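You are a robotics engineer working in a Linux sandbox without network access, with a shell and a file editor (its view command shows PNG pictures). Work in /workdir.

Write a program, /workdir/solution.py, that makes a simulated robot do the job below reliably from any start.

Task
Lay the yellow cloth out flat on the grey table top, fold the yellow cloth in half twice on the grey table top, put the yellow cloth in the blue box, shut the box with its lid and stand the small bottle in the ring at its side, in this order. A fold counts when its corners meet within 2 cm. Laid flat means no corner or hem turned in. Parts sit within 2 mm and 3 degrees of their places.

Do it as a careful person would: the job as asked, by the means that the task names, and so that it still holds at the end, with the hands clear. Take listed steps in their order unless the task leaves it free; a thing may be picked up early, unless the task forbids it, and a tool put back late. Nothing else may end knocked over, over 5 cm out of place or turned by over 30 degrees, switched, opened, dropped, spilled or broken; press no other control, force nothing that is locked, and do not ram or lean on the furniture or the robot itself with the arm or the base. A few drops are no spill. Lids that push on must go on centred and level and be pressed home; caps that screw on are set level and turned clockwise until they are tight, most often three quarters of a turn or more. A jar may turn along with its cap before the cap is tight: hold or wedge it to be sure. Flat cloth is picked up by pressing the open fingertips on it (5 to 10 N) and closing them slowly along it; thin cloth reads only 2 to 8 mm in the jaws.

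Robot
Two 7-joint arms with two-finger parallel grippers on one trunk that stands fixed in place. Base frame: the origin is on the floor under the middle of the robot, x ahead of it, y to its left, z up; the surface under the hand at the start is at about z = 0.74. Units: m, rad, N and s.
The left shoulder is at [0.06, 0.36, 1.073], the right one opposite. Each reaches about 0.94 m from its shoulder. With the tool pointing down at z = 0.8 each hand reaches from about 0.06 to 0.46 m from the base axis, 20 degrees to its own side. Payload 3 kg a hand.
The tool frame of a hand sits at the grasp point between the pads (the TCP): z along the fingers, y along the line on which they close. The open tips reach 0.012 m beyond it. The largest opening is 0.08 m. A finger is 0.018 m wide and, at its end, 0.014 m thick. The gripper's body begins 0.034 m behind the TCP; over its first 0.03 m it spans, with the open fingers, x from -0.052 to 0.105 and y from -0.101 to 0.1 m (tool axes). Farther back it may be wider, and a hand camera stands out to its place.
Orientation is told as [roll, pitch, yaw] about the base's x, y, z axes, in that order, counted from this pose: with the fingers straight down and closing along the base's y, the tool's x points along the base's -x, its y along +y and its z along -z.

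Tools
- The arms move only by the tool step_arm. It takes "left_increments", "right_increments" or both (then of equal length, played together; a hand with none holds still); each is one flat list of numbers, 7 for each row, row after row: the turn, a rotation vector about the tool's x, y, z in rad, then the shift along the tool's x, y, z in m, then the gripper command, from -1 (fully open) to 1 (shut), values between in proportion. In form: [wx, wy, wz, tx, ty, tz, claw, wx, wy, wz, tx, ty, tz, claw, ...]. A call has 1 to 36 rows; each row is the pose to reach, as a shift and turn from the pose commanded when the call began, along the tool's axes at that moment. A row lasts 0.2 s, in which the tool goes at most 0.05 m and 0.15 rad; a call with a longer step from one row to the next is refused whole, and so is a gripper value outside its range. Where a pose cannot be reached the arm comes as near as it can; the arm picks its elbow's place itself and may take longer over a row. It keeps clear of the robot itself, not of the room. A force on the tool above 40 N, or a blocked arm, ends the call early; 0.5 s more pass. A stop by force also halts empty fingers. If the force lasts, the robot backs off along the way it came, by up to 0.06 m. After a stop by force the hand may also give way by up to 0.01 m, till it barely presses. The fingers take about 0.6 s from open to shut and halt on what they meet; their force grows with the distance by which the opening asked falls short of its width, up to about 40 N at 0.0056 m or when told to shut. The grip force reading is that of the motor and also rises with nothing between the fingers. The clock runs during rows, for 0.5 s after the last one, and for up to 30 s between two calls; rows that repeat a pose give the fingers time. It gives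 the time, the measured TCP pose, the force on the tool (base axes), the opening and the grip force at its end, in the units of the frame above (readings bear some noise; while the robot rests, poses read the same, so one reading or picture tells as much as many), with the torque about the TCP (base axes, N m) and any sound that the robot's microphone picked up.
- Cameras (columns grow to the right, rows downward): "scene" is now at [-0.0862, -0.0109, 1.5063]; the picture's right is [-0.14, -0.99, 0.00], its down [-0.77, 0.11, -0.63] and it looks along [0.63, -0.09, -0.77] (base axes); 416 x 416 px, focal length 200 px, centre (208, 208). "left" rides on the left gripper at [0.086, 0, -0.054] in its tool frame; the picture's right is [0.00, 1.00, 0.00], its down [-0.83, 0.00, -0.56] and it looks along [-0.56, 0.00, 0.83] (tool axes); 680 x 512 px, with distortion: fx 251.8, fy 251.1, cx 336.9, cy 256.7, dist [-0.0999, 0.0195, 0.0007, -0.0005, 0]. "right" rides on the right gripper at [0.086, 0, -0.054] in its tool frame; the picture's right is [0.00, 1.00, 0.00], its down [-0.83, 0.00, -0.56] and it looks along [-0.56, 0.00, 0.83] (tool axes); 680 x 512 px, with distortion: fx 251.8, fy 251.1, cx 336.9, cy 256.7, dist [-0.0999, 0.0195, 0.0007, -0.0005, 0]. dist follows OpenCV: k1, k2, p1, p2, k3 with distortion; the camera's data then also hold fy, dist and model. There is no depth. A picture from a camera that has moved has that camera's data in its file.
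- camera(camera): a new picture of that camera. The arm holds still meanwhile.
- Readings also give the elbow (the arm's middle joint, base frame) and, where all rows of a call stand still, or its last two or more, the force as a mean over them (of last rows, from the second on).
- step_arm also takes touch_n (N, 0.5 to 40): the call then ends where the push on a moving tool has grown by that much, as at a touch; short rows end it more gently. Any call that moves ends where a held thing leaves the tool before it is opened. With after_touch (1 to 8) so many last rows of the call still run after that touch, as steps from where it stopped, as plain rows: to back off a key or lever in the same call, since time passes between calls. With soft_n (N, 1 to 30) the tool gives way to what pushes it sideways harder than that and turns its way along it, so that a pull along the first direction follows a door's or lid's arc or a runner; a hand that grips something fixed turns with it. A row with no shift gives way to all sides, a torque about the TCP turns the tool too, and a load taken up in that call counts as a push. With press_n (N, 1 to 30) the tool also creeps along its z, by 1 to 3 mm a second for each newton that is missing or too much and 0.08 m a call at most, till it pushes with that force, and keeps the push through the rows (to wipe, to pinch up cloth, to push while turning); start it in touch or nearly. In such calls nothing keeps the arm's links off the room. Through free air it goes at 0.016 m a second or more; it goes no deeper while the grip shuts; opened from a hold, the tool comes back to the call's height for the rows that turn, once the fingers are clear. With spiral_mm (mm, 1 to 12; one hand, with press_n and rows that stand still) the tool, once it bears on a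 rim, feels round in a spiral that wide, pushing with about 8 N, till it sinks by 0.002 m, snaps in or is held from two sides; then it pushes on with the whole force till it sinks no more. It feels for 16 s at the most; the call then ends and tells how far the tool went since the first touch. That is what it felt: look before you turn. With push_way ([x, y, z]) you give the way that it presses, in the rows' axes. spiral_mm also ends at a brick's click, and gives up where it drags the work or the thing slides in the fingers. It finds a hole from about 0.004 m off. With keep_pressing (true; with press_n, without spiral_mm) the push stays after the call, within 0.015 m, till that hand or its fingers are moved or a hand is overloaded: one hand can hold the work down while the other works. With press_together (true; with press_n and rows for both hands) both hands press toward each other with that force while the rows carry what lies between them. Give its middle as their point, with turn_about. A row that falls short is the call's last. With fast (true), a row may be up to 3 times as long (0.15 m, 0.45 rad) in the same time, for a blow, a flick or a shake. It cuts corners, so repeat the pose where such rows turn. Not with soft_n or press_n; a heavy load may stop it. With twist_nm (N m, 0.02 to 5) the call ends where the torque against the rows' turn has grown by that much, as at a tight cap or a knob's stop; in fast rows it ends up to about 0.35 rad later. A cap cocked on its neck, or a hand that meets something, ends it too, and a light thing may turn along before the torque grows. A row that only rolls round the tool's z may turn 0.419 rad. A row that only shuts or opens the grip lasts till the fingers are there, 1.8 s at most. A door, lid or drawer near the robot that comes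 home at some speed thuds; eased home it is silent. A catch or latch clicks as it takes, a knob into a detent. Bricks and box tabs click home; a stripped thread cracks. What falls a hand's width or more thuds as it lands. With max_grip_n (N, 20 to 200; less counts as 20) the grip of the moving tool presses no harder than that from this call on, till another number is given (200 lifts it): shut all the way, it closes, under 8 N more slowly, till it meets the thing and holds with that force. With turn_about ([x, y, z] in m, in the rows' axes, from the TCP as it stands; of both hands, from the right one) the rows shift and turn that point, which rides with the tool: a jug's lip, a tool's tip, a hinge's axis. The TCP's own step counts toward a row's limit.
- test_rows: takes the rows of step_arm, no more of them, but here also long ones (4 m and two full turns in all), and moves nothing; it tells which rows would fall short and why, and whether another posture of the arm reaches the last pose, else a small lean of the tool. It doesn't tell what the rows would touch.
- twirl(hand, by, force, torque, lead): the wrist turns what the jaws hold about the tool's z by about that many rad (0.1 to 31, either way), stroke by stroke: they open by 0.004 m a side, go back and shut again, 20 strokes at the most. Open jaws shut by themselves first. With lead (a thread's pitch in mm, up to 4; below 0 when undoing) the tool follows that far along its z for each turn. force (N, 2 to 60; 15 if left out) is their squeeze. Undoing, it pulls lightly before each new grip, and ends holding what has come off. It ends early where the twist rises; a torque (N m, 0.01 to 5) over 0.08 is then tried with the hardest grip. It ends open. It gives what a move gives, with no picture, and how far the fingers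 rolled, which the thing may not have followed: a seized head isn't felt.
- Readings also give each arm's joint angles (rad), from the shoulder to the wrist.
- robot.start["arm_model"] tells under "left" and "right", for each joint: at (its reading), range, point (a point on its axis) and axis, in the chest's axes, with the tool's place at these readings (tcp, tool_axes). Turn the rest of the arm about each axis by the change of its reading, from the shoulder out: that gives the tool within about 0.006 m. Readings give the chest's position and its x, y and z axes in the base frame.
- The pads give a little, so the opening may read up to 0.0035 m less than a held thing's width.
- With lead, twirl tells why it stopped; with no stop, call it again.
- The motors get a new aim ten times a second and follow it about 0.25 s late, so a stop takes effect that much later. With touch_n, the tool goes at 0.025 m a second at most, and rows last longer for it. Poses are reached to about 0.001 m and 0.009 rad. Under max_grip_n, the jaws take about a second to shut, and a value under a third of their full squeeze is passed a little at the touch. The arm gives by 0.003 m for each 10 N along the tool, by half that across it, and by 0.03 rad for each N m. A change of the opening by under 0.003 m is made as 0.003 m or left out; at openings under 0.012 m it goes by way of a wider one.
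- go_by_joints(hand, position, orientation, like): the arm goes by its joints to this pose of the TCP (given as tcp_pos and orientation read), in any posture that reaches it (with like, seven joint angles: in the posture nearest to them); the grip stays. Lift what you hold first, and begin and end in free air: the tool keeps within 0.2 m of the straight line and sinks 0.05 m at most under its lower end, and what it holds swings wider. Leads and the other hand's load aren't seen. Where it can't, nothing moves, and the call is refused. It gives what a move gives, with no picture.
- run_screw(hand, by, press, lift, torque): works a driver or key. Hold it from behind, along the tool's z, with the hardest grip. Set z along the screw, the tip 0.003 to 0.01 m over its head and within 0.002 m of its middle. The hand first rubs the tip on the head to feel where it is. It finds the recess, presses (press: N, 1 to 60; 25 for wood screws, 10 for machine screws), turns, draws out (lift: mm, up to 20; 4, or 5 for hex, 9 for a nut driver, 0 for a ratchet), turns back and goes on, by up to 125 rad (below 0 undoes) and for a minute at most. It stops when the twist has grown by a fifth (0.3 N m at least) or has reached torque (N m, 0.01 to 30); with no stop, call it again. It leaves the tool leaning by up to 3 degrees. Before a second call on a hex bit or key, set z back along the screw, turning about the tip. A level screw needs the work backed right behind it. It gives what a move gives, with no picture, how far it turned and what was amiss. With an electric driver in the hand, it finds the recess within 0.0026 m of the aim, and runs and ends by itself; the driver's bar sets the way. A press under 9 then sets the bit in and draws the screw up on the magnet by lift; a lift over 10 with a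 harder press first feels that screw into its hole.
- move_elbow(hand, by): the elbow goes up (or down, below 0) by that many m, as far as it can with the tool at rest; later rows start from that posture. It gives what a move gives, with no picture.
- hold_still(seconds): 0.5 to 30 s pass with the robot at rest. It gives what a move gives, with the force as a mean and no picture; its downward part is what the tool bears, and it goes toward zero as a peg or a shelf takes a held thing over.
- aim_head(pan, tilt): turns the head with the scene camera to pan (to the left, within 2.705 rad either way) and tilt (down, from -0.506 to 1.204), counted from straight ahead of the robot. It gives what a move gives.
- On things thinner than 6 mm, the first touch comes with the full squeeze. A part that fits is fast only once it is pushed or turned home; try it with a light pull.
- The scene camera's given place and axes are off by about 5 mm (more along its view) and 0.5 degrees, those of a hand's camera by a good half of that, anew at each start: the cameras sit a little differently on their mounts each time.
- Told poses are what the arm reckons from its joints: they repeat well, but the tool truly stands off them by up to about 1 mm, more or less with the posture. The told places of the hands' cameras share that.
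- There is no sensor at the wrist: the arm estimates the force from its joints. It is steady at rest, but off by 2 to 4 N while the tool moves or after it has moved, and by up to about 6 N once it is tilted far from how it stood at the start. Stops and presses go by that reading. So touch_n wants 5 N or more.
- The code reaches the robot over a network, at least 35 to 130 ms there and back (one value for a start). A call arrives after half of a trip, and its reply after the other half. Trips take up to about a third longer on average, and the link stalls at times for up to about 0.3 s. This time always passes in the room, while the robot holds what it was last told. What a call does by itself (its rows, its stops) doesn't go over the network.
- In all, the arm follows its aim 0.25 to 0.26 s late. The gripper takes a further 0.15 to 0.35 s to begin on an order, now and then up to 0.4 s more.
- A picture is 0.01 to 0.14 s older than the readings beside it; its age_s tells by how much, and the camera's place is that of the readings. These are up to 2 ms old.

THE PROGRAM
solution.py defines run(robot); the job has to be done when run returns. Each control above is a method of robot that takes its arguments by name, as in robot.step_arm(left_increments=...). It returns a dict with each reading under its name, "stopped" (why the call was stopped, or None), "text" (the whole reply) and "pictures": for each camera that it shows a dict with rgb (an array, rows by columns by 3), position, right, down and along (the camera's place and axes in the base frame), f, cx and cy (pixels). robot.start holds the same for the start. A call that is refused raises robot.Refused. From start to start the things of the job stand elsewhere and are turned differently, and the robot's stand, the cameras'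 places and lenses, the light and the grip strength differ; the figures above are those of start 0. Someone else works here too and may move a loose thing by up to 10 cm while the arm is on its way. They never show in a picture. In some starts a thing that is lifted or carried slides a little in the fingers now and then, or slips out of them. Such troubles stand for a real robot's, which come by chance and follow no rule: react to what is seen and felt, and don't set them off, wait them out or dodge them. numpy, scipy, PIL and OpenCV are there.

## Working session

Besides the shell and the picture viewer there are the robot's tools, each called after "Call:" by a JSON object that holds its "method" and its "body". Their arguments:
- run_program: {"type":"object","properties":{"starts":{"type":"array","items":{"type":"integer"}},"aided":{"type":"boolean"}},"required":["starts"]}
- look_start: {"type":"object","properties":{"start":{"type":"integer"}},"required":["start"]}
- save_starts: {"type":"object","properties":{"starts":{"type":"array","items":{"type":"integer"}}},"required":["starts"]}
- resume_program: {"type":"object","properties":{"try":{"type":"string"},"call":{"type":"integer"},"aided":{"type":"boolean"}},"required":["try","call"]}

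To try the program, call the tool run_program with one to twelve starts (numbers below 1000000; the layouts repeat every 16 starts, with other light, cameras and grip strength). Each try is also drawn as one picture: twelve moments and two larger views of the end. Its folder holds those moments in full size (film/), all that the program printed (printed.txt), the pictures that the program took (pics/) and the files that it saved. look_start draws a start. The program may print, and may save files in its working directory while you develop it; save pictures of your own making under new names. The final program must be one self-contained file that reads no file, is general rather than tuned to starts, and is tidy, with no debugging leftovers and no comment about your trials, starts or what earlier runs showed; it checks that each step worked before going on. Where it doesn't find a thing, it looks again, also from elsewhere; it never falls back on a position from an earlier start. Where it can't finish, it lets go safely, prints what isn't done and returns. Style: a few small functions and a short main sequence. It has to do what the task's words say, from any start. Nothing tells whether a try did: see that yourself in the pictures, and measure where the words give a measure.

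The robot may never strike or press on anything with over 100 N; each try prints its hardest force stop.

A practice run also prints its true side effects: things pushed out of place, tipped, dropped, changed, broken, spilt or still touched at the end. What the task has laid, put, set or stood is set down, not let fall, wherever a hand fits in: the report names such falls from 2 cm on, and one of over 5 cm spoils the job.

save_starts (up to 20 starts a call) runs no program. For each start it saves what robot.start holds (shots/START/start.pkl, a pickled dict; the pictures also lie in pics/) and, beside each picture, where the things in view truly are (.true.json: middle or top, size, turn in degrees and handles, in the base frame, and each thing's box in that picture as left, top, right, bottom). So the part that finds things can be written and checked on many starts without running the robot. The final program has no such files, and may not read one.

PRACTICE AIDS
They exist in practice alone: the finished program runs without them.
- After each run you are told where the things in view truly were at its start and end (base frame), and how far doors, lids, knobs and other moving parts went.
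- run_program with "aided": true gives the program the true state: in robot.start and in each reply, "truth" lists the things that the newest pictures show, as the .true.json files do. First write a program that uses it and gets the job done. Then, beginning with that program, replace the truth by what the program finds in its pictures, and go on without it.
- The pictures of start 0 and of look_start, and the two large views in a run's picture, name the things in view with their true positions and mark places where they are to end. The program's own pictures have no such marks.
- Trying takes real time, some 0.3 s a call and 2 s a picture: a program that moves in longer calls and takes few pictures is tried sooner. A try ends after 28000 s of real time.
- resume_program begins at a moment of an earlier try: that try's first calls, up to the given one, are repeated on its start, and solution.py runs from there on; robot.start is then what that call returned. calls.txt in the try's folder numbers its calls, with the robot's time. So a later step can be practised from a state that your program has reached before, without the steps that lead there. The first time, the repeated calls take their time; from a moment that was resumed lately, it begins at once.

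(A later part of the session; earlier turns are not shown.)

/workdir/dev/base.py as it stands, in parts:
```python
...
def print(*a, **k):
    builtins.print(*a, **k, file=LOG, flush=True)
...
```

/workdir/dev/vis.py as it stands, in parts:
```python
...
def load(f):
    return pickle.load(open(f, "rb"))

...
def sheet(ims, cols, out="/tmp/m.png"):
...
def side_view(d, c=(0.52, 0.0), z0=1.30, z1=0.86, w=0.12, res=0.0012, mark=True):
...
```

```bash
cd /workdir/dev; cat tbl.py e4.py e5.py e6.py e7.py vis.py
```

```text
TABLE = 0.74
def corners(g): return np.array(g.thing("yellow cloth")["own_corners"])
def sorted_corners(g):
    c = corners(g); i = np.argsort(c[:, 0])
    near, far = c[i[:2]], c[i[2:]]
    return ({"left": near[np.argmax(near[:, 1])], "right": near[np.argmin(near[:, 1])]},
            {"left": far[np.argmax(far[:, 1])], "right": far[np.argmin(far[:, 1])]})

def pinch(g, at, gap=0.035, force=8, rows=3, z=0.764):
    g.move({h: [np.r_[p[:2], 0.82, p[3:6], gap], np.r_[p[:2], z, p[3:6]]] for h, p in at.items()}); g.say("above")
    g.play({h: [np.r_[g.pose(h), gap]] * 5 for h in at}, press_n=force); g.say("press")
    g.jaws({h: 0 for h in at}, rows=rows, hold=1, press_n=force); g.say("pinched")

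def top(g, tag, h="right", x=0.66, y=0.0):
    g.go(h, np.r_[g.pose(h)[:2], 0.85, g.pose(h)[3:]], np.r_[x, y + SIDE[h] * 0.02, 0.95, 0, 0, 0, 0.08]); g.say("look")
    g.shot(h, tag)

def drape(L, s, k):
    a = k * s
    h = np.sqrt(a * a + (L - s) ** 2) - a
    return s + a * np.arccosh(1 + h / a), h

X0, Z0 = 0.52, 1.27
def unit(a): return np.array([np.cos(a), np.sin(a), 0])
def corners(g): return np.array(g.thing("yellow cloth")["own_corners"])

def turn_views(g, h, tag, n=7, step=0.5):
    o = OTHER[h]
    for k in range(n):
        g.go(h, own(h, X0, 0, Z0, 0, 0, 0.0 + k * step), hold=2)
        g.shot(o, tag)

def face(g, h, k):
    o = OTHER[h]
    p = g.pose(h); c = corners(g)[k]
    a = np.arctan2(c[1] - p[1], c[0] - p[0])
    u = -SIDE[h] * (p[5] + SIDE[o] * PI / 2 - a)
    u = np.clip(1.45 + wrap(u - 1.45), -1.3, 4.2)
    g.go(h, own(h, X0, 0, Z0, 0, 0, u), turn=0.14, hold=3)
    g.shot(o, "face")

def air_grab(g, o, p, gap=0.06):
    s = SIDE[o]
    at = np.r_[p, 0, -1.4, -s * PI / 2]
    g.go(o, np.r_[at + [0, s * 0.12, 0, 0, 0, 0], gap]); g.say("pre")
    g.shot(o, "pre")
    g.go(o, at, step=0.025)
    g.shot(o, "in")
    g.jaws({o: 0}); g.say("grabbed")
    g.shot(o, "grabbed")

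def run(robot):
    g = Rig(robot)
    g.move({"right": [[0.55, -0.41, 1.0, 0, .594, 0]], "left": [own("left", X0, -0.27, 1.08, 0, -0.977, PI / 2)]})
    g.shot("right", "heap")
    m = np.array(g.thing("yellow cloth")["centre"]) + [0.04, 0.04, 0]
    g.go("right", [m[0], m[1], 0.85, 0, 0, 0, 0.05], [m[0], m[1], 0.762, 0, 0, 0]); g.say()
    g.jaws({"right": 0}); g.say("heap")
    g.go("right", [m[0], m[1], 1.05, 0, 0, 0], own("right", X0, 0, Z0), hold=2); g.say("up")
    turn_views(g, "right", "low", 4, 0.75)
    k = np.argmin(corners(g)[:, 2])
    face(g, "right", k)
    air_grab(g, "left", corners(g)[k] + [0, 0, 0.018])
    L, R = g.pose("left"), g.pose("right")
    d = np.linalg.norm(L[:3] - R[:3]) * 0.8
    g.move({"left": [own("left", X0, -0.2, 1.15, 0, -0.9, PI / 2), own("left", X0, -d / 2, 1.25, 0, 0, PI / 2)],
            "right": [np.r_[X0, 0.2 - d * 0.9, 1.22, R[3:]], own("right", X0, -d / 2, 1.25, 0, 0, PI / 2)]}); g.say("level")
    g.shot("scene", "level")
    g.jaws({"right": 0.06})
    g.move({"right": [own("right", X0, -0.3, 1.25, 0, -0.3, PI / 2), own("right", X0, -0.27, 1.04, 0, -0.977, PI / 2)],
            "left": [own("left", X0, -0.1, 1.27, 0, 0, 1), own("left", X0, 0, Z0)]}, hold=2); g.say("swap")
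    turn_views(g, "left", "side")
    c = corners(g); rad = np.hypot(c[:, 0] - X0, c[:, 1])
    k2 = max([(k + 1) % 4, (k + 3) % 4], key=lambda i: rad[i])
    face(g, "left", k2)
    p = corners(g)[k2] + [0, 0.012, 0.012]
    air_grab(g, "right", p, 0.05)
    L, R = g.pose("left"), g.pose("right")
    d = np.linalg.norm(L[:3] - R[:3]); print("span", d)
    g.move({"right": [own("right", X0, -0.17, 1.08, 0, -0.8, PI / 2), own("right", X0 + .08, -d / 2, 1.12, 0, 0, PI / 2)],
            "left": [np.r_[X0, d * 0.7 - 0.17, 1.08 + d * 0.5, 0, 0, (L[5] - PI / 2) / 2], own("left", X0 + 0.08, -d / 2, 1.12, 0, 0, PI / 2)]}, hold=3); g.say("spread")
    for cam in ("scene", "left", "right"): g.shot(cam, "spread")
    t = g.thing("grey table top") or dict(top=[0.647])
    xf = t["top"][0] + 0.345 - 0.09
    both = lambda *ps, **kw: g.move({h: [own(h, x, -d / 2, z, r, 0, PI / 2) for x, z, r in ps] for h in SIDE}, **kw)
    both((xf, 1.03, -0.45), hold=2); g.say("far")
    g.shot("scene", "far")
    both((xf - 0.01, 0.99, -0.45), *[(xf - 0.02 - 0.24 * np.sin(a), 0.76 + 0.225 * (1 - np.sin(a)) ** 0.8, -0.45 * (1 - np.sin(a)) ** 2) for a in (0.2, 0.5, 0.9, 1.57)], step=0.025); g.say("laid")
    g.shot("scene", "laid")
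    g.jaws({h: 0.035 for h in SIDE}, rows=2)
    g.move({h: [g.pose(h) + [0, 0, 0.08, 0, 0, 0], np.r_[own(h, 0.68, -0.22, 0.98, 0, 0.3, 0.9), 0.08]] for h in SIDE}); g.say("off")
    for cam in ("scene", "left", "right"): g.shot(cam, "flat")
TABLE = 0.74
def corners(g): return np.array(g.thing("yellow cloth")["own_corners"])
def sorted_corners(g):
    c = corners(g); i = np.argsort(c[:, 0])
    near, far = c[i[:2]], c[i[2:]]
    return ({"left": near[np.argmax(near[:, 1])], "right": near[np.argmin(near[:, 1])]},
            {"left": far[np.argmax(far[:, 1])], "right": far[np.argmin(far[:, 1])]})

def pinch(g, at, gap=0.035, force=8, rows=3):
    g.move({h: [np.r_[p[:2], 0.82, p[3:6], gap], np.r_[p[:2], 0.764, p[3:6]]] for h, p in at.items()}); g.say("above")
    g.play({h: [np.r_[g.pose(h), gap]] * 5 for h in at}, press_n=force); g.say("press")
    g.jaws({h: 0 for h in at}, rows=rows, hold=1, press_n=force); g.say("pinched")

def top(g, tag, h="right", x=0.76, y=0.0):
    o = OTHER[h]
    g.move({h: [np.r_[g.pose(h)[:2], 0.85, g.pose(h)[3:]], np.r_[x + 0.05, y + SIDE[h] * 0.06, 0.96, 0, 0.1, -SIDE[h] * 0.7, 0.08]],
            o: [np.r_[g.pose(o)[:2], 0.85, g.pose(o)[3:]], np.r_[own(o, 0.62, -0.33, 1.0, 0, 0.2, 0.7), 0.08]]}); g.say("look")
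    g.shot(h, tag)

def drape(L, s, k):
    a = k * s
    h = np.sqrt(a * a + (L - s) ** 2) - a
    return s + a * np.arccosh(1 + h / a), h

def run(robot):
    g = Rig(robot)
    g.swing("right", own("right", 0.6, -0.25, 0.98, 0, 0, PI / 2))
    g.swing("left", own("left", 0.6, -0.25, 0.98, 0, 0, PI / 2))
    g.shot("right", "begin")
    near, far = sorted_corners(g)
    gap = 0.035
    pinch(g, {"left": np.r_[near["left"] + [0.005 + gap / 2, -0.016, 0], 0, 0, -PI / 2], "right": np.r_[near["right"] + [0.005 + gap / 2, 0.016, 0], 0, 0, PI / 2]}, gap)
    g.shot("right", "pinched"); g.shot("left", "pinched")
    d = np.linalg.norm(g.pose("left")[:2] - g.pose("right")[:2])
    both = lambda *ps, **kw: g.move({h: [own(h, x, -d / 2, z, r, 0, PI / 2) for x, z, r in ps] for h in SIDE}, **kw)
    both((0.68, 0.85, 0), (0.75, 1.03, 0), (0.92, 1.02, -0.8), hold=3); g.say("far")
    g.shot("right", "far")
    L = 0.27 - 0.04
    xf = 0.905
    way = [(0.91, TABLE + 0.015 + L - 0.01, -0.75)]
    for s in (0.035, 0.07, 0.11, 0.15, 0.19):
        dx, h = drape(L, s, 0.45)
        way.append((xf - dx, TABLE + 0.018 + h, -0.3 * max(0, 1 - s / 0.11)))
    way.append((xf - L, TABLE + 0.021, 0))
    both(*way, step=0.025); g.say("laid")
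    g.shot("right", "laid")
    g.jaws({h: 0.04 for h in SIDE}, hold=1)
    top(g, "flat")
    near, far = sorted_corners(g)
    g.move({h: [own(h, 0.66, -0.16, 0.92, 0, 0, PI / 2)] for h in SIDE})
    pinch(g, {"left": np.r_[near["left"] + [0.005 + gap / 2, -0.016, 0], 0, 0, -PI / 2], "right": np.r_[near["right"] + [0.005 + gap / 2, 0.016, 0], 0, 0, PI / 2]}, gap)
    d = np.linalg.norm(g.pose("left")[:2] - g.pose("right")[:2])
    both((0.655, 0.81, 0), (0.615, 0.865, 0), step=0.025); g.say("dragged")
    g.shot("right", "dragged"); g.shot("left", "dragged")
    near, far = sorted_corners(g)
    g.move({h: [[far[h][0] - dx, SIDE[h] * d / 2 + (far["left"][1] + far["right"][1]) / 2, z, 0, 0, -SIDE[h] * PI / 2] for dx, z in ((0.11, 0.85), (0.06, 0.81), (0.04, 0.768))] for h in SIDE}, step=0.02); g.say("over")
    g.shot("right", "over")
    g.jaws({h: 0.05 for h in SIDE}, hold=1)
    g.shot("right", "open")
    top(g, "fold1", x=0.7)
def run(robot):
    g = Rig(robot)
    h = "right"
    g.shot(h, "begin")
    for name, gap, inset, roll, force in (("A", 0.04, 0.005, 0, 8), ("B", 0.05, -0.012, 0.12, 8), ("C", 0.04, 0.005, 0, 16)):
        c = corners(g)
        y = c[:, 1].min()
        x = c[c[:, 1] < 0, 0].mean() - 0.06
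        p = np.array([x, y + inset + gap / 2, 0, roll, 0, 0])
        pinch(g, {h: p}, gap, force, z=0.768)
        g.shot(h, "pinch" + name)
        q = g.pose(h)
        g.go(h, q + [0, 0.02, 0.06, 0, 0, 0], step=0.02); g.say("lifted")
        g.shot(h, "lift" + name)
        g.go(h, q + [0, 0, 0.008, 0, 0, 0], step=0.02)
        g.jaws({h: 0.05}, hold=1)
        g.go(h, q + [0, 0, 0.08, 0, 0, 0])
        g.shot(h, "off" + name)
def run(robot):
    g = Rig(robot)
    h = "right"
    g.shot(h, "begin")
    c = corners(g)
    gap = 0.04
    y = c[:, 1].min()
    x = c[c[:, 1] < 0, 0].mean() - 0.055
    pinch(g, {h: np.array([x, y + 0.008 + gap / 2, 0, 0, 0, 0])}, gap, 8, z=0.768)
    q = g.pose(h)
    g.go(h, q + [0, 0.0, 0.05, 0, 0, 0], q + [0, -0.03, 0.10, 0, 0, 0], step=0.02); g.say("lifted")
    g.shot(h, "dragged")
    c = corners(g); e = c[np.argsort(c[:, 1])[2:]].mean(0)
    g.go(h, *[[e[0] - 0.055, e[1] - dy, z, 0, 0, 0] for dy, z in ((0.12, 0.85), (0.07, 0.815), (0.053, 0.777))], step=0.02); g.say("over")
    g.shot(h, "over")
    g.jaws({h: 0.05}, hold=1)
    g.shot(h, "open")
    top(g, "fold2", x=0.68, y=-0.05)
    c = corners(g).mean(0)
    gap = 0.06
    pinch(g, {h: np.array([c[0] - 0.06, c[1] - 0.058, 0, 0, 0, 0])}, gap, 10, z=0.78, rows=4)
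    g.shot(h, "pinched")
    q = g.pose(h)
    g.move({h: [q + [0, 0, 0.15, 0, 0, 0]], "left": [[0.68, 0.2, 0.93, 0, -0.5, -PI / 2]]}, step=0.025); g.say("lifted")
    g.shot("left", "lifted")
    g.go(h, [0.404, -0.668, 0.90, 0, 0, -0.07]); g.shot(h, "overbox")
    g.go(h, [0.404, -0.668, 0.77, 0, 0, -0.07], step=0.02); g.say("in"); g.shot(h, "inbox")
    g.jaws({h: 0.065}, hold=1)
    g.go(h, [0.404, -0.668, 0.85, 0, 0, -0.07], [0.45, -0.668, 0.9, 0, 0.4, -0.07]); g.shot(h, "boxed")
import numpy as np, cv2, pickle, glob, json

def project(pic, pts):
    d = np.asarray(pts, float) - pic["position"]
    z = d @ pic["along"]
    zz = np.maximum(z, 1e-3)
    x, y = d @ pic["right"] / zz, d @ pic["down"] / zz
    r2 = x * x + y * y
    if "dist" in pic:
        k1, k2, p1, p2, k3 = pic["dist"]
        s = 1 + r2 * (k1 + r2 * (k2 + r2 * k3))
        x, y = x * s + 2 * p1 * x * y + p2 * (r2 + 2 * x * x), y * s + p1 * (r2 + 2 * y * y) + 2 * p2 * x * y
    uv = np.stack([pic["f"] * x + pic["cx"], pic.get("fy", pic["f"]) * y + pic["cy"]], -1)
    uv[(z < 0.005) | (r2 > 4.5)] = -1e4
    return uv

def ortho(pic, z, x0, x1, y0, y1, res=0.001, img=None):
    xs = np.arange(x1, x0, -res); ys = np.arange(y1, y0, -res)
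    X, Y = np.meshgrid(xs, ys, indexing="ij")
    uv = project(pic, np.stack([X, Y, np.full_like(X, z)], -1)).astype(np.float32)
    return cv2.remap(pic["rgb"] if img is None else img, uv[..., 0], uv[..., 1], cv2.INTER_LINEAR)

def load(f):
    return pickle.load(open(f, "rb"))

def truth(d, name):
    tr = d["truth"]
    if tr is None: return None
    tr = tr["things"] if isinstance(tr, dict) else tr
    return next((t for t in tr if t["name"] == name), None)

def sheet(ims, cols, out="/tmp/m.png"):
    h = max(i.shape[0] for i in ims); w = max(i.shape[1] for i in ims)
    rows = (len(ims) + cols - 1) // cols
    W = np.zeros((rows * h, cols * w, 3), np.uint8)
    for k, i in enumerate(ims):
        if i.ndim == 2: i = np.dstack([i] * 3)
        W[k // cols * h:k // cols * h + i.shape[0], k % cols * w:k % cols * w + i.shape[1]] = i
    cv2.imwrite(out, W[..., ::-1])

def tops(files, box=(0.55, 0.95, -0.35, 0.35), res=0.0018, cols=4):
    ims = []
    for f in files:
        d = load(f)
        im = ortho(d["pic"], 0.744, *box, res).copy()
        t = truth(d, "yellow cloth")
        if t:
            for k, c in enumerate(t["own_corners"]):
                p = (int((box[3] - c[1]) / res), int((box[1] - c[0]) / res))
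                cv2.circle(im, p, 3, (255, 0, 0), 1); cv2.putText(im, str(k), (p[0] + 4, p[1]), 0, 0.35, (255, 0, 0))
        cv2.putText(im, f.replace("/workdir/", "").replace("../", "").replace("runs/", "")[:-4] + (" %.2f" % t["lies_open"] if t else ""), (2, 10), 0, 0.36, (0, 255, 0))
        ims.append(im)
    sheet(ims, cols)

def side_view(d, c=(0.52, 0.0), z0=1.30, z1=0.86, w=0.12, res=0.0012, mark=True):
    pic = d["pic"]; c = np.array(c)
    v = c - pic["position"][:2]; v /= np.linalg.norm(v); r = np.array([v[1], -v[0]])
    Z, U = np.meshgrid(np.arange(z0, z1, -res), np.arange(-w, w, res), indexing="ij")
    uv = project(pic, np.stack([c[0] + U * r[0], c[1] + U * r[1], Z], -1)).astype(np.float32)
    im = cv2.remap(pic["rgb"], uv[..., 0], uv[..., 1], cv2.INTER_LINEAR)
    t = truth(d, "yellow cloth")
    if t and mark:
        for k, p in enumerate(t["own_corners"]):
            q = np.array(p) - pic["position"]; q = pic["position"] + q * ((c - pic["position"][:2]) @ v) / (q[:2] @ v)
            px = (int(((q[:2] - c) @ r + w) / res), int((z0 - q[2]) / res))
            cv2.circle(im, px, 3, (255, 0, 0), 1); cv2.putText(im, str(k), (px[0] + 4, px[1]), 0, 0.35, (255, 0, 0))
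    return im
```

```bash
cd /workdir; cat dev/show.py dev/mont.py dev/lg.sh; cat shots/0/pics/000_scene.true.json 2>/dev/null || ls -R shots/0; cat runs/008_start5/calls.txt | tail -30; ls runs/008_start5 runs/005_start5
```

```text
from vis import *
import sys
R=sys.argv[1]; pats=sys.argv[2:]
ims=[]
for f in sorted(glob.glob(R+'/s*.pkl')):
    if pats and not any(p in f for p in pats): continue
    d=load(f)
    im=ortho(d['pic'],.744,.56,.94,-.25,.25,.00125) if any(k in f for k in ('flat','fold1','fold2','begin')) else cv2.resize(d['pic']['rgb'],(400,301),interpolation=cv2.INTER_AREA)
    im=cv2.convertScaleAbs(im,alpha=min(2.0,110/np.median(im)))
    cv2.putText(im,f.split('/')[-1][:-4],(2,12),0,.45,(0,255,0)); ims.append(im)
sheet(ims,4)
import sys
from PIL import Image, ImageDraw
def mont(files, out, cols=2, w=680, h=512):
    rows=(len(files)+cols-1)//cols
    W=Image.new('RGB',(w*cols,h*rows))
    for i,f in enumerate(files):
        im=Image.open(f).convert('RGB'); s=min(w/im.width,h/im.height)
        im=im.resize((int(im.width*s),int(im.height*s)),Image.LANCZOS)
        ImageDraw.Draw(im).text((3,3),'/'.join(f.split('/')[-3:]).replace('/pics','').replace('runs/',''),fill=(0,255,0))
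        W.paste(im,(w*(i%cols),h*(i//cols)))
    W.save(out)
if __name__=='__main__':
    cols,w,h=map(int,sys.argv[1:4]); mont(sys.argv[4:],'/tmp/m.png',cols,w,h)
#!/bin/bash
sed -E 's/ +/ /g; s/\[ /[/g' "$@" | cut -c1-${W:-260}
{"time_s": 0.0, "things": [{"name": "yellow cloth", "centre": [0.488, -0.413, 0.758], "corners": [[0.411, -0.499, 0.762], [0.557, -0.521, 0.744], [0.572, -0.298, 0.745], [0.466, -0.328, 0.755]], "top_z": 0.801, "own_corners": [[0.465, -0.422, 0.743], [0.411, -0.499, 0.762], [0.557, -0.521, 0.744], [0.579, -0.337, 0.743]], "lies_open": 0.39, "box": [245, 193, 298, 220]}, {"name": "grey table top", "top": [0.597, -0.203, 0.74], "size": [1.477, 0.69], "yaw": 90.0}, {"name": "cloth box", "top": [0.375, -0.664, 0.744], "size": [0.18, 0.18], "yaw": -115.0}, {"name": "blue box", "centre": [0.367, -0.68, 0.762], "size": [0.223, 0.186, 0.045], "yaw": -115.0, "tilt": 0, "foot_top_z": [0.74, 0.785], "box": [312, 197, 370, 239]}, {"name": "blue lid", "centre": [0.745, -0.683, 0.757], "size": [0.186, 0.186, 0.034], "yaw": -16.0, "tilt": 0, "foot_top_z": [0.74, 0.774], "box": [285, 157, 323, 182]}, {"name": "small bottle", "centre": [0.562, -0.783, 0.787], "size": [0.03, 0.03, 0.094], "yaw": 96.0, "tilt": 0, "foot_top_z": [0.74, 0.834], "box": [333, 177, 346, 193]}, {"name": "folded orange t-shirt", "centre": [0.449, -0.165, 0.771], "size": [0.189, 0.229, 0.021], "yaw": -89.0, "tilt": 0, "foot_top_z": [0.758, 0.783], "box": [202, 199, 249, 241]}, {"name": "folded orange t-shirt", "centre": [0.452, -0.16, 0.75], "size": [0.189, 0.229, 0.021], "yaw": -91.0, "tilt": 0, "foot_top_z": [0.738, 0.762], "box": [202, 208, 246, 242]}, {"name": "orange t-shirt", "centre": [0.474, 0.234, 0.766], "corners": [[0.363, 0.269, 0.745], [0.412, 0.155, 0.771], [0.573, 0.143, 0.747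], [0.508, 0.344, 0.748]], "top_z": 0.813, "own_corners": [[0.492, 0.227, 0.741], [0.458, 0.285, 0.741], [0.436, 0.321, 0.745], [0.54, 0.161, 0.741]], "lies_open": 0.24, "neck": [0.474, 0.349, 0.741], "box": [104, 204, 160, 248]}]}115 172.7 s camera
116 173.9 s step_arm
117 175.8 s step_arm
118 176.8 s step_arm
119 176.8 s camera
120 176.9 s camera
121 178.2 s step_arm
122 179.7 s step_arm
123 183.0 s step_arm
124 184.7 s step_arm
125 184.8 s camera
126 187.6 s step_arm
127 187.6 s camera
128 189.5 s step_arm
129 189.5 s camera
130 191.4 s step_arm
131 191.4 s camera
132 193.2 s step_arm
133 194.7 s step_arm
134 198.2 s step_arm
135 198.2 s camera
136 200.8 s step_arm
137 200.8 s camera
138 205.4 s step_arm
139 205.4 s camera
140 207.4 s step_arm
141 207.4 s camera
142 214.8 s step_arm
143 217.3 s step_arm
144 217.3 s camera
runs/005_start5:
calls.txt
film
film.png
log.txt
pics
printed.txt
s001_right_heap.pkl
s002_left_low.pkl
s003_left_low.pkl
s004_left_low.pkl
s005_left_low.pkl
s006_left_face.pkl
s007_left_pre.pkl
s008_left_in.pkl
s009_left_grabbed.pkl
s010_scene_level.pkl
s011_right_side.pkl
s012_right_side.pkl
s013_right_side.pkl
s014_right_side.pkl
s015_right_side.pkl
s016_right_side.pkl
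s017_right_side.pkl
s018_right_face.pkl
s019_right_pre.pkl
s020_right_in.pkl
s021_right_grabbed.pkl
s022_scene_spread.pkl
s023_left_spread.pkl
s024_right_spread.pkl
s025_scene_far.pkl
s026_scene_laid.pkl
s027_scene_flat.pkl
s028_left_flat.pkl
s029_right_flat.pkl
solution.py

runs/008_start5:
calls.txt
film
film.png
log.txt
pics
printed.txt
s001_right_begin.pkl
s002_right_dragged.pkl
s003_right_over.pkl
s004_right_open.pkl
s005_right_fold2.pkl
s006_right_pinched.pkl
s007_left_lifted.pkl
s008_right_overbox.pkl
s009_right_inbox.pkl
s010_right_boxed.pkl
solution.py
```

View /workdir/start0/pics/000_scene.png

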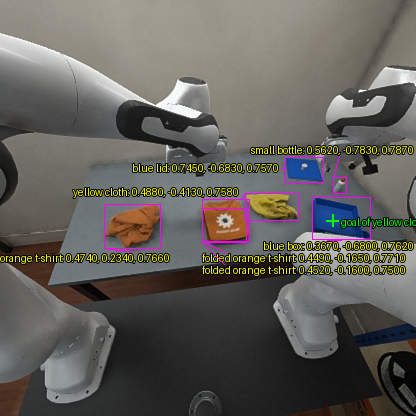

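```bash
cd /workdir/dev; ls ../runs/002_start0 ../runs/002_start0/pics | head -80; python show.py ../runs/008_start5; cat ../runs/008_start5/log.txt | sed -E 's/ +/ /g' | cut -c1-220
```

```text
../runs/002_start0:
calls.txt
film
film.png
pics
printed.txt
s001_right_cloth.pkl
s002_right_box.pkl
s003_right_lid.pkl
s004_right_bottle.pkl
s005_right_ring.pkl
s006_right_cloth.pkl
s007_right_cloth.pkl
s008_right_cloth.pkl
s009_scene_cloth.pkl
s010_left_cloth.pkl
solution.py

../runs/002_start0/pics:
000_left.json
000_left.png
000_right.json
000_right.png
000_scene.json
000_scene.png
002_right.json
002_right.png
004_right.json
004_right.png
007_right.json
007_right.png
009_right.json
009_right.png
011_right.json
011_right.png
015_right.json
015_right.png
019_right.json
019_right.png
021_right.json
021_right.png
022_scene.json
022_scene.png
023_left.json
023_left.png
 shot 1 right begin [[0.794, 0.107, 0.743], [0.801, 0.106, 0.752], [0.816, -0.166, 0.747], [0.803, -0.169, 0.743]] 0.51
above | t=178.2 | L [ 0.621 0.33 1. -0.002 0.201 -0.704] F=[-0.7, 0.4, 1.8] w=0.0796 gf=0.0 | R [ 0.755 -0.142 0.768 0. 0.002 -0.005] F=[-1.3, -0.5, -0.5] w=0.0401 gf=0.0
press | t=179.7 | L [ 0.62 0.33 1. -0.002 0.199 -0.704] F=[-0.6, 0.3, 1.9] w=0.0796 gf=0.0 | R [ 0.755 -0.141 0.759 0.003 -0.004 -0.006] F=[-2.3, -0.3, 6.0] w=0.0401 gf=0.1
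pinched | t=183.0 | L [ 0.62 0.33 1. -0.002 0.199 -0.704] F=[-0.7, 0.3, 1.9] w=0.0796 gf=0.1 | R [ 0.757 -0.14 0.759 0.002 -0.001 -0.007] F=[-1.6, 0.4, 8.0] w=0.0087 gf=22.3
SHORT right 0.006 [ 0.7566 -0.1703 0.8593 0.002 -0.001 -0.007 0. ] [ 0.7547 -0.1705 0.8536 -0.002 0.004 -0.007 ]
lifted | t=184.7 | L [ 0.621 0.33 1. -0.003 0.201 -0.704] F=[-0.6, 0.1, 1.6] w=0.0796 gf=0.1 | R [ 0.755 -0.17 0.854 -0.002 0.004 -0.007] F=[-1.5, 0.4, -1.0] w=0.0086 gf=22.3
 shot 2 right dragged [[0.812, 0.021, 0.743], [0.82, 0.019, 0.752], [0.808, -0.192, 0.857], [0.802, -0.183, 0.831]] 0.38
over | t=187.6 | L [ 0.62 0.33 1. -0.002 0.199 -0.704] F=[-1.0, 0.3, 1.2] w=0.0796 gf=0.1 | R [ 0.762 -0.032 0.779 -0.002 -0.007 0.002] F=[-1.3, -1.9, 2.9] w=0.0086 gf=21.5
 shot 3 right over [[0.812, 0.021, 0.743], [0.82, 0.019, 0.752], [0.815, -0.05, 0.785], [0.808, -0.049, 0.766]] 0.26
 shot 4 right open [[0.813, 0.018, 0.743], [0.821, 0.016, 0.749], [0.826, -0.006, 0.785], [0.811, -0.035, 0.783]] 0.26
look | t=191.4 | L [ 0.62 0.33 1. -0.003 0.201 -0.704] F=[-1.7, -0.5, 2.4] w=0.0796 gf=0.1 | R [ 0.68 -0.07 0.95 0. -0.002 0.002] F=[-1.5, -0.2, -0.4] w=0.0798 gf=0.1
 shot 5 right fold2 [[0.813, 0.018, 0.743], [0.821, 0.017, 0.749], [0.822, 0.024, 0.758], [0.812, 0.011, 0.762]] 0.28
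above | t=193.2 | L [ 0.621 0.33 1. -0.002 0.199 -0.704] F=[-2.4, -0.4, 1.5] w=0.0796 gf=0.1 | R [ 0.757 -0.04 0.78 -0.002 0.009 0.004] F=[-1.3, 0.8, -0.9] w=0.0604 gf=0.1
press | t=194.7 | L [ 0.62 0.33 1. -0.002 0.199 -0.704] F=[-2.5, -0.4, 1.7] w=0.0796 gf=0.0 | R [ 0.757 -0.04 0.767 0.002 0.004 0.004] F=[-1.9, 1.1, 6.9] w=0.0602 gf=0.0
pinched | t=198.2 | L [ 0.62 0.33 1. -0.002 0.199 -0.704] F=[-2.5, -0.4, 1.7] w=0.0796 gf=0.0 | R [ 0.758 -0.039 0.766 0.005 -0.007 0. ] F=[-0.4, 0.7, 9.6] w=0.0167 gf=21.7
 shot 6 right pinched [[0.81, 0.008, 0.743], [0.818, 0.008, 0.749], [0.817, 0.016, 0.758], [0.805, 0.003, 0.762]] 0.21
SHORT right 0.006 [ 0.7578 -0.0392 0.9158 0.005 -0.007 0. 0. ] [ 0.7575 -0.04 0.9098 -0.002 0.007 -0. ]
lifted | t=200.8 | L [ 0.68 0.2 0.93 0.004 -0.495 -1.571] F=[-0.9, 0.1, 1.8] w=0.0796 gf=0.0 | R [ 0.758 -0.04 0.91 -0.002 0.007 -0. ] F=[-1.0, 0.4, -0.8] w=0.016 gf=20.7
 shot 7 left lifted [[0.812, -0.034, 0.845], [0.822, -0.019, 0.858], [0.824, -0.009, 0.865], [0.811, -0.008, 0.884]] 0.14
 shot 8 right overbox [[0.458, -0.665, 0.833], [0.468, -0.652, 0.845], [0.471, -0.641, 0.851], [0.459, -0.638, 0.872]] 0.14
in | t=207.4 | L [ 0.68 0.201 0.93 0. -0.499 -1.567] F=[-1.6, 0.6, 1.4] w=0.0796 gf=0.1 | R [ 0.406 -0.669 0.776 -0.002 -0.011 -0.075] F=[-1.2, -0.3, 14.4] w=0.0156 gf=19.4
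 shot 9 right inbox [[0.454, -0.665, 0.746], [0.468, -0.626, 0.751], [0.468, -0.62, 0.761], [0.454, -0.629, 0.772]] 0.17
SHORT right 0.01 [ 0.45 -0.668 0.9 0. 0.4 -0.07 0.065] [ 0.4498 -0.6679 0.8896 0.007 0.41 -0.07 ]
 shot 10 right boxed [[0.454, -0.665, 0.747], [0.471, -0.616, 0.747], [0.473, -0.611, 0.752], [0.463, -0.618, 0.764]] 0.2
```

View /tmp/m.png

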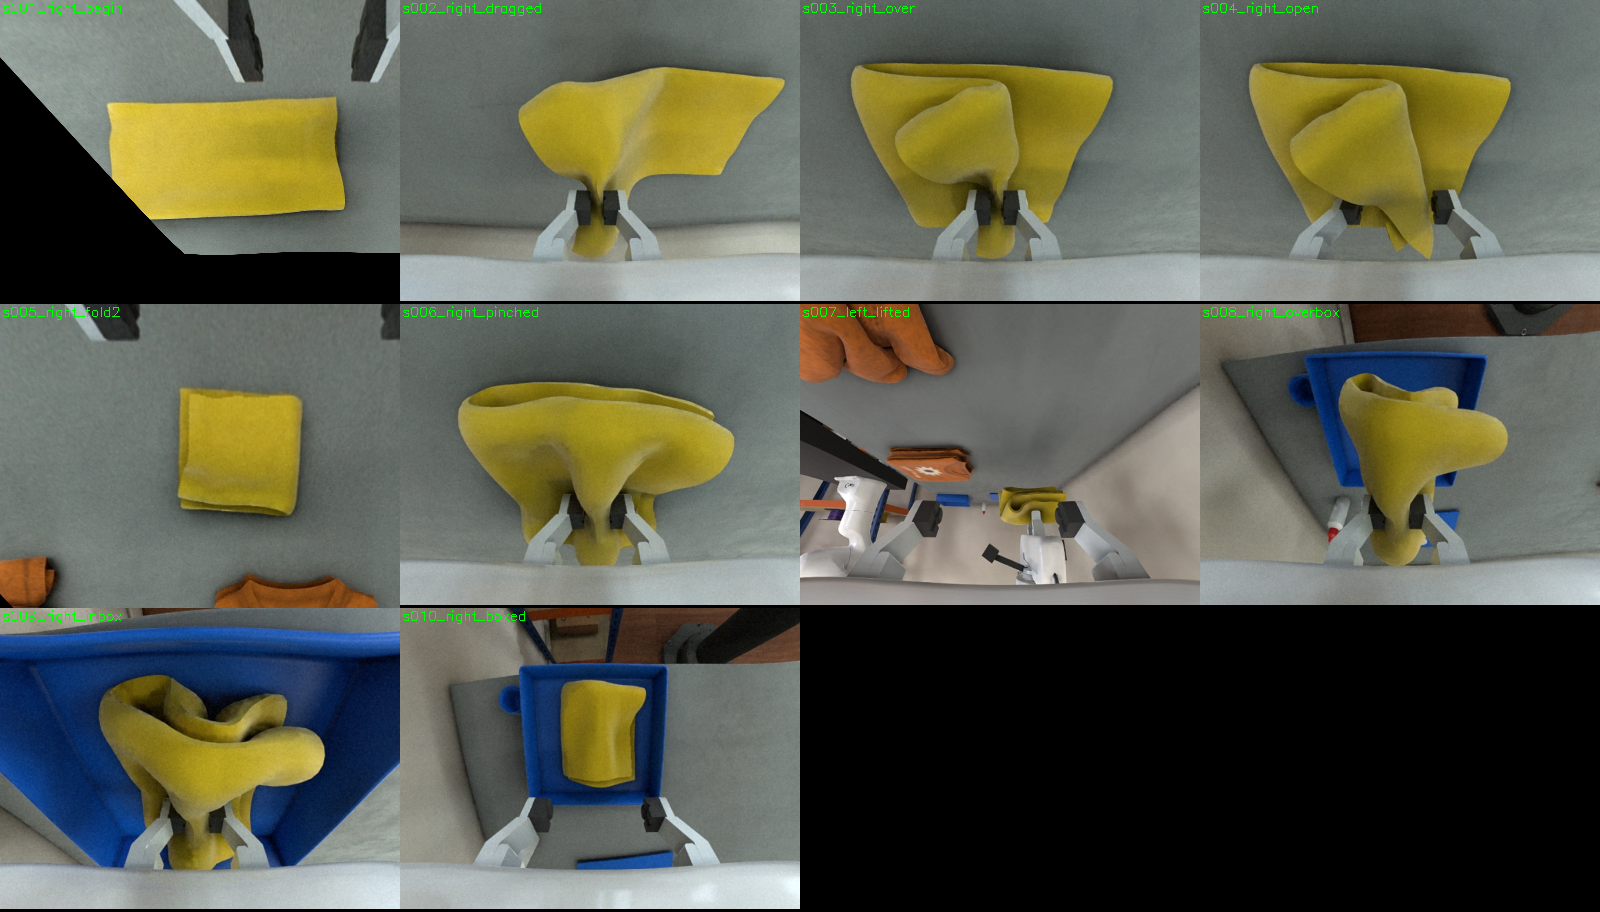

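```bash
cd /workdir/dev; python - <<'E'
from vis import *
ims=[]
for n in ['s002_right_box','s003_right_lid','s004_right_bottle','s005_right_ring']:
    d=load('../runs/002_start0/'+n+'.pkl'); ims.append(d['pic']['rgb']); print(n,d['pose']['right'], d['pic']['position'])
sheet(ims,2)
E
cat ../runs/002_start0/printed.txt | cut -c1-300 | tail -30
```

```text
left_contact_force: [0.5, 0.7, 0.8]
left_ft_torque: [-0.03, 0.07, -0.18]
left_grip_width: 0.08
left_grip_force: 0.2
left_joint angles: [0.777, 0.162, 0.0, 1.962, 0.0, 1.016, 0.775]
left_elbow: [0.154, 0.2671, 1.3721]
right_tcp_pos: [0.5492, -0.4099, 1.0]
right_orientation: [0.0, 0.596, -0.002]
right_contact_force: [0.1, 2.3, -0.9]
right_ft_torque: [-0.25, 0.16, 0.13]
right_grip_width: 0.08
right_grip_force: 0.1
right_joint angles: [-0.304, 0.284, 0.241, 1.854, -0.094, 1.607, -0.023]
right_elbow: [0.2241, -0.3911, 1.3538]
right joints allow a turn about the tool's z of: [2.094, -3.665]
chest position: [-0.0003, -0.0001, 1.073]
chest axes: [[1.0, 0.0001, 0.0004], [-0.0001, 1.0, 0.0], [-0.0004, 0.0, 1.0]]
head pan, tilt: [-0.14, 0.887] dict_keys(['stopped', 'text', 'clock', 'left_tcp_pos', 'left_orientation', 'left_contact_force', 'left_ft_torque', 'left_grip_width', 'left_grip_force', 'left_joint angles', 'left_elbow', 'right_tcp_pos', 'right_orientation', 'right_contact_force', 'right_ft_torque', '
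3.080362319946289
 | t=3.8 | L p=[0.4811, -0.0532, 1.0326] o=[0.0, 0.0, 0.0] F=[0.5, 0.2, -0.3] w=0.08 gf=0.0 | R p=[0.4507, -0.6607, 0.9298] o=[0.005, 0.593, 0.004] F=[0.4, 2.1, -0.6] w=0.08 gf=0.1
 | t=5.5 | L p=[0.4814, -0.0535, 1.0325] o=[0.0, 0.0, 0.0] F=[1.3, -0.1, -0.2] w=0.08 gf=0.2 | R p=[0.6207, -0.6998, 0.901] o=[-0.002, -0.004, 0.005] F=[0.7, -0.3, -0.3] w=0.08 gf=0.2
 | t=7.6 | L p=[0.4812, -0.0535, 1.0325] o=[0.0, 0.0, 0.0] F=[0.8, -0.4, -0.1] w=0.08 gf=0.0 | R p=[0.4994, -0.6993, 0.8701] o=[-0.005, 0.0, -0.81] F=[-0.1, 0.5, -1.9] w=0.08 gf=0.1
 | t=9.8 | L p=[0.4812, -0.0534, 1.0325] o=[0.0, 0.0, 0.0] F=[0.8, -0.6, -0.5] w=0.08 gf=0.0 | R p=[0.3603, -0.7408, 0.86] o=[0.005, 0.001, -1.798] F=[1.1, 0.2, -1.0] w=0.08 gf=0.2
 | t=13.2 | L p=[0.4812, -0.0537, 1.0324] o=[0.0, 0.0, 0.0] F=[0.1, -0.8, -0.4] w=0.08 gf=0.3 | R p=[0.3999, -0.6004, 0.9999] o=[0.002, 0.007, 0.007] F=[1.8, 0.2, -1.4] w=0.08 gf=0.0
 | t=14.9 | L p=[0.4813, -0.0536, 1.0324] o=[0.0, 0.0, 0.0] F=[0.9, -1.0, -0.5] w=0.08 gf=0.1 | R p=[0.5016, -0.4196, 0.8996] o=[0.0, -0.002, -0.002] F=[0.5, 0.2, -1.7] w=0.08 gf=0.0
 | t=17.0 | L p=[0.4812, -0.0534, 1.0325] o=[0.0, 0.0, 0.0] F=[-0.1, -1.0, -0.5] w=0.08 gf=0.1 | R p=[0.4989, -0.4203, 0.7655] o=[0.002, -0.004, -0.002] F=[1.3, -0.1, -0.1] w=0.08 gf=0.0
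 | t=19.3 | L p=[0.4814, -0.0535, 1.0324] o=[0.0, 0.0, 0.0] F=[0.1, -0.8, -0.6] w=0.08 gf=0.0 | R p=[0.4993, -0.4204, 0.7656] o=[0.002, -0.004, 0.0] F=[0.8, -0.2, -0.5] w=0.0048 gf=41.1
 | t=22.3 | L p=[0.4815, -0.0535, 1.0323] o=[0.0, 0.0, 0.0] F=[0.3, -1.0, -0.4] w=0.08 gf=0.1 | R p=[0.5012, -0.4189, 1.1001] o=[-0.005, 0.002, 0.0] F=[0.3, 1.0, -1.3] w=0.0048 gf=39.9
{'name': 'yellow cloth', 'centre': [0.496, -0.417, 1.025], 'corners': [[0.415, -0.399, 0.998], [0.476, -0.473, 0.998], [0.578, -0.394, 1.037], [0.563, -0.359, 1.044]], 'top_z': 1.122, 'own_corners': [[0.451, -0.397, 0.905], [0.444, -0.459, 0.956], [0.538, -0.458, 0.979], [0.552, -0.416, 0.929]], 'li
48.83173871040344Traceback (most recent call last):
  File "<stdin>", line 4, in <module>
KeyError: 'pose'
```

View /tmp/m.png

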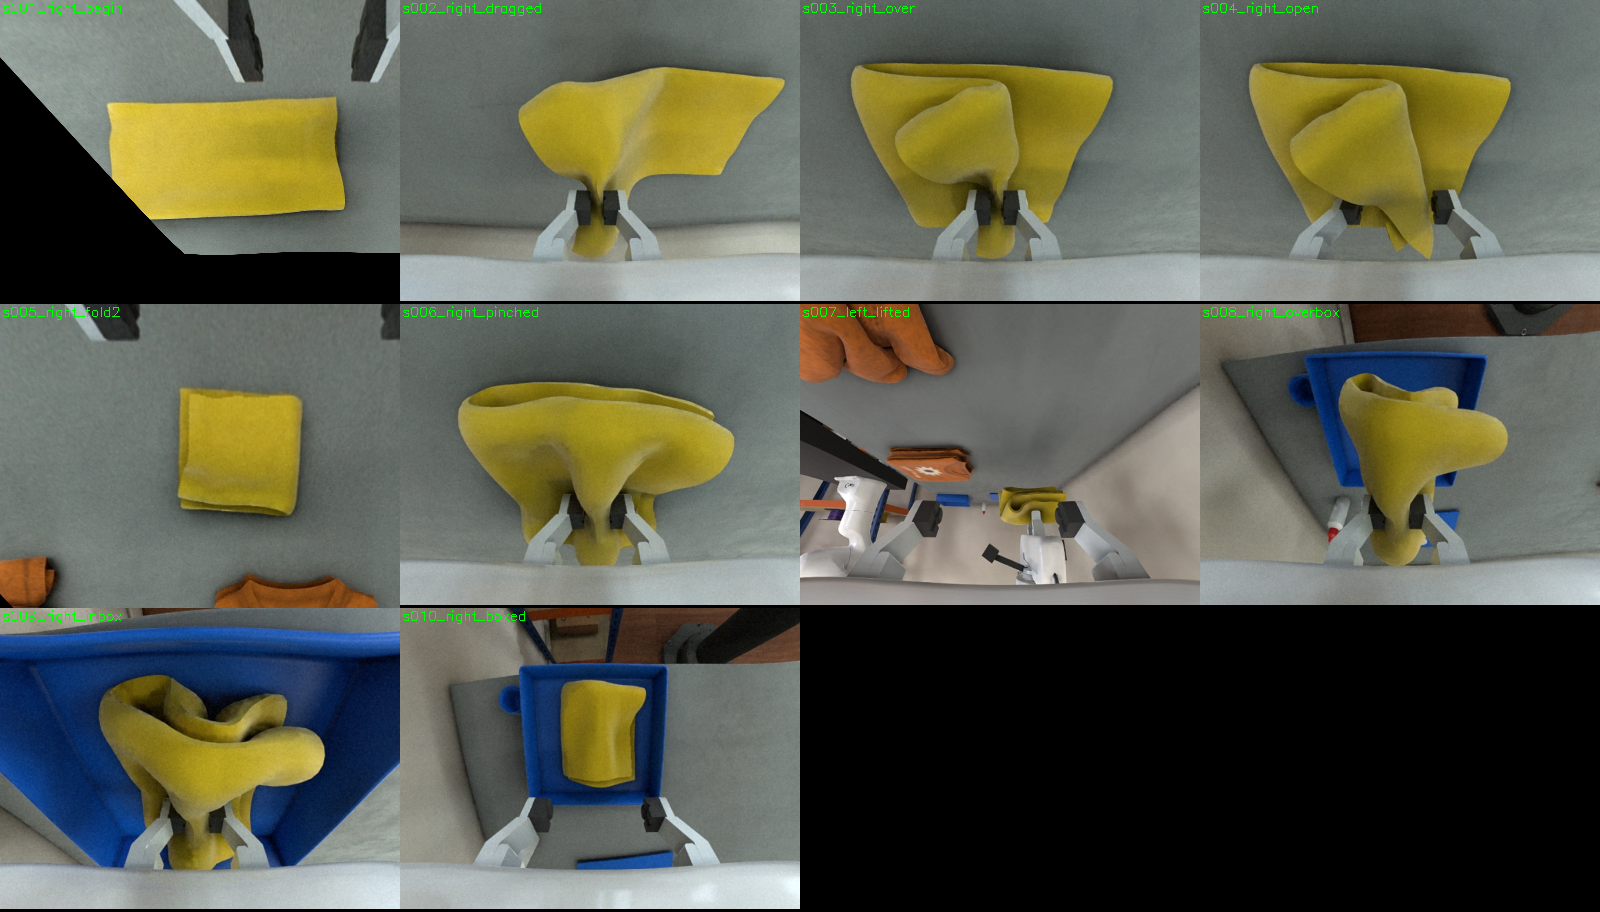

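```bash
cd /workdir/dev; python - <<'E'
from vis import *
ims=[]
for n in ['s002_right_box','s003_right_lid','s004_right_bottle','s005_right_ring']:
    d=load('../runs/002_start0/'+n+'.pkl'); ims.append(d['pic']['rgb']); print(n, d['pic']['position'], [k for k in d['pic']])
sheet(ims,2)
E
```

```text
s002_right_box [ 0.4098 -0.6622  1.0226] ['position', 'right', 'down', 'along', 'f', 'cx', 'cy', 'fy', 'dist', 'model', 'age_s', 'rgb']
s003_right_lid [ 0.5348 -0.7009  0.9548] ['position', 'right', 'down', 'along', 'f', 'cx', 'cy', 'fy', 'dist', 'model', 'age_s', 'rgb']
s004_right_bottle [ 0.4409 -0.6375  0.9242] ['position', 'right', 'down', 'along', 'f', 'cx', 'cy', 'fy', 'dist', 'model', 'age_s', 'rgb']
s005_right_ring [ 0.3795 -0.6578  0.9143] ['position', 'right', 'down', 'along', 'f', 'cx', 'cy', 'fy', 'dist', 'model', 'age_s', 'rgb']
```

View /tmp/m.png

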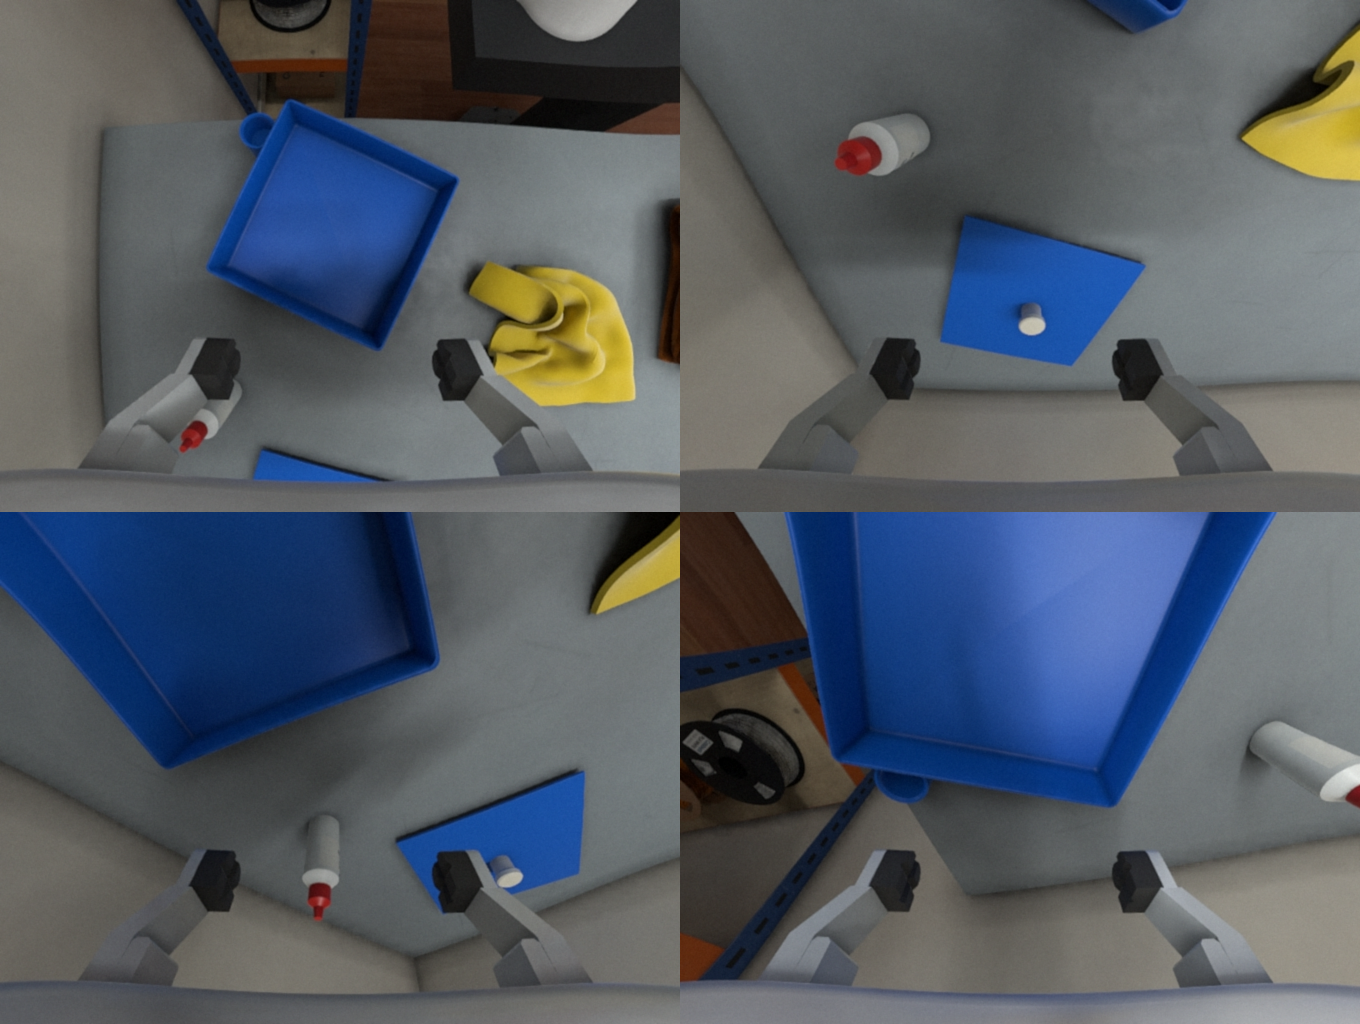

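```bash
cd /workdir/dev; python - <<'E'
from vis import *
ims=[]
for s in (0,5,8,14):
    fs=sorted(glob.glob(f'../runs/005_start{s}/s*_low.pkl'))+sorted(glob.glob(f'../runs/005_start{s}/s*_side.pkl'))
    for f in fs:
        d=load(f); im=side_view(d,z0=1.29,z1=0.87,w=0.105,res=0.0014); ims.append(cv2.convertScaleAbs(im,alpha=1.3))
sheet(ims,11)
E
```

```text
(no output)
```

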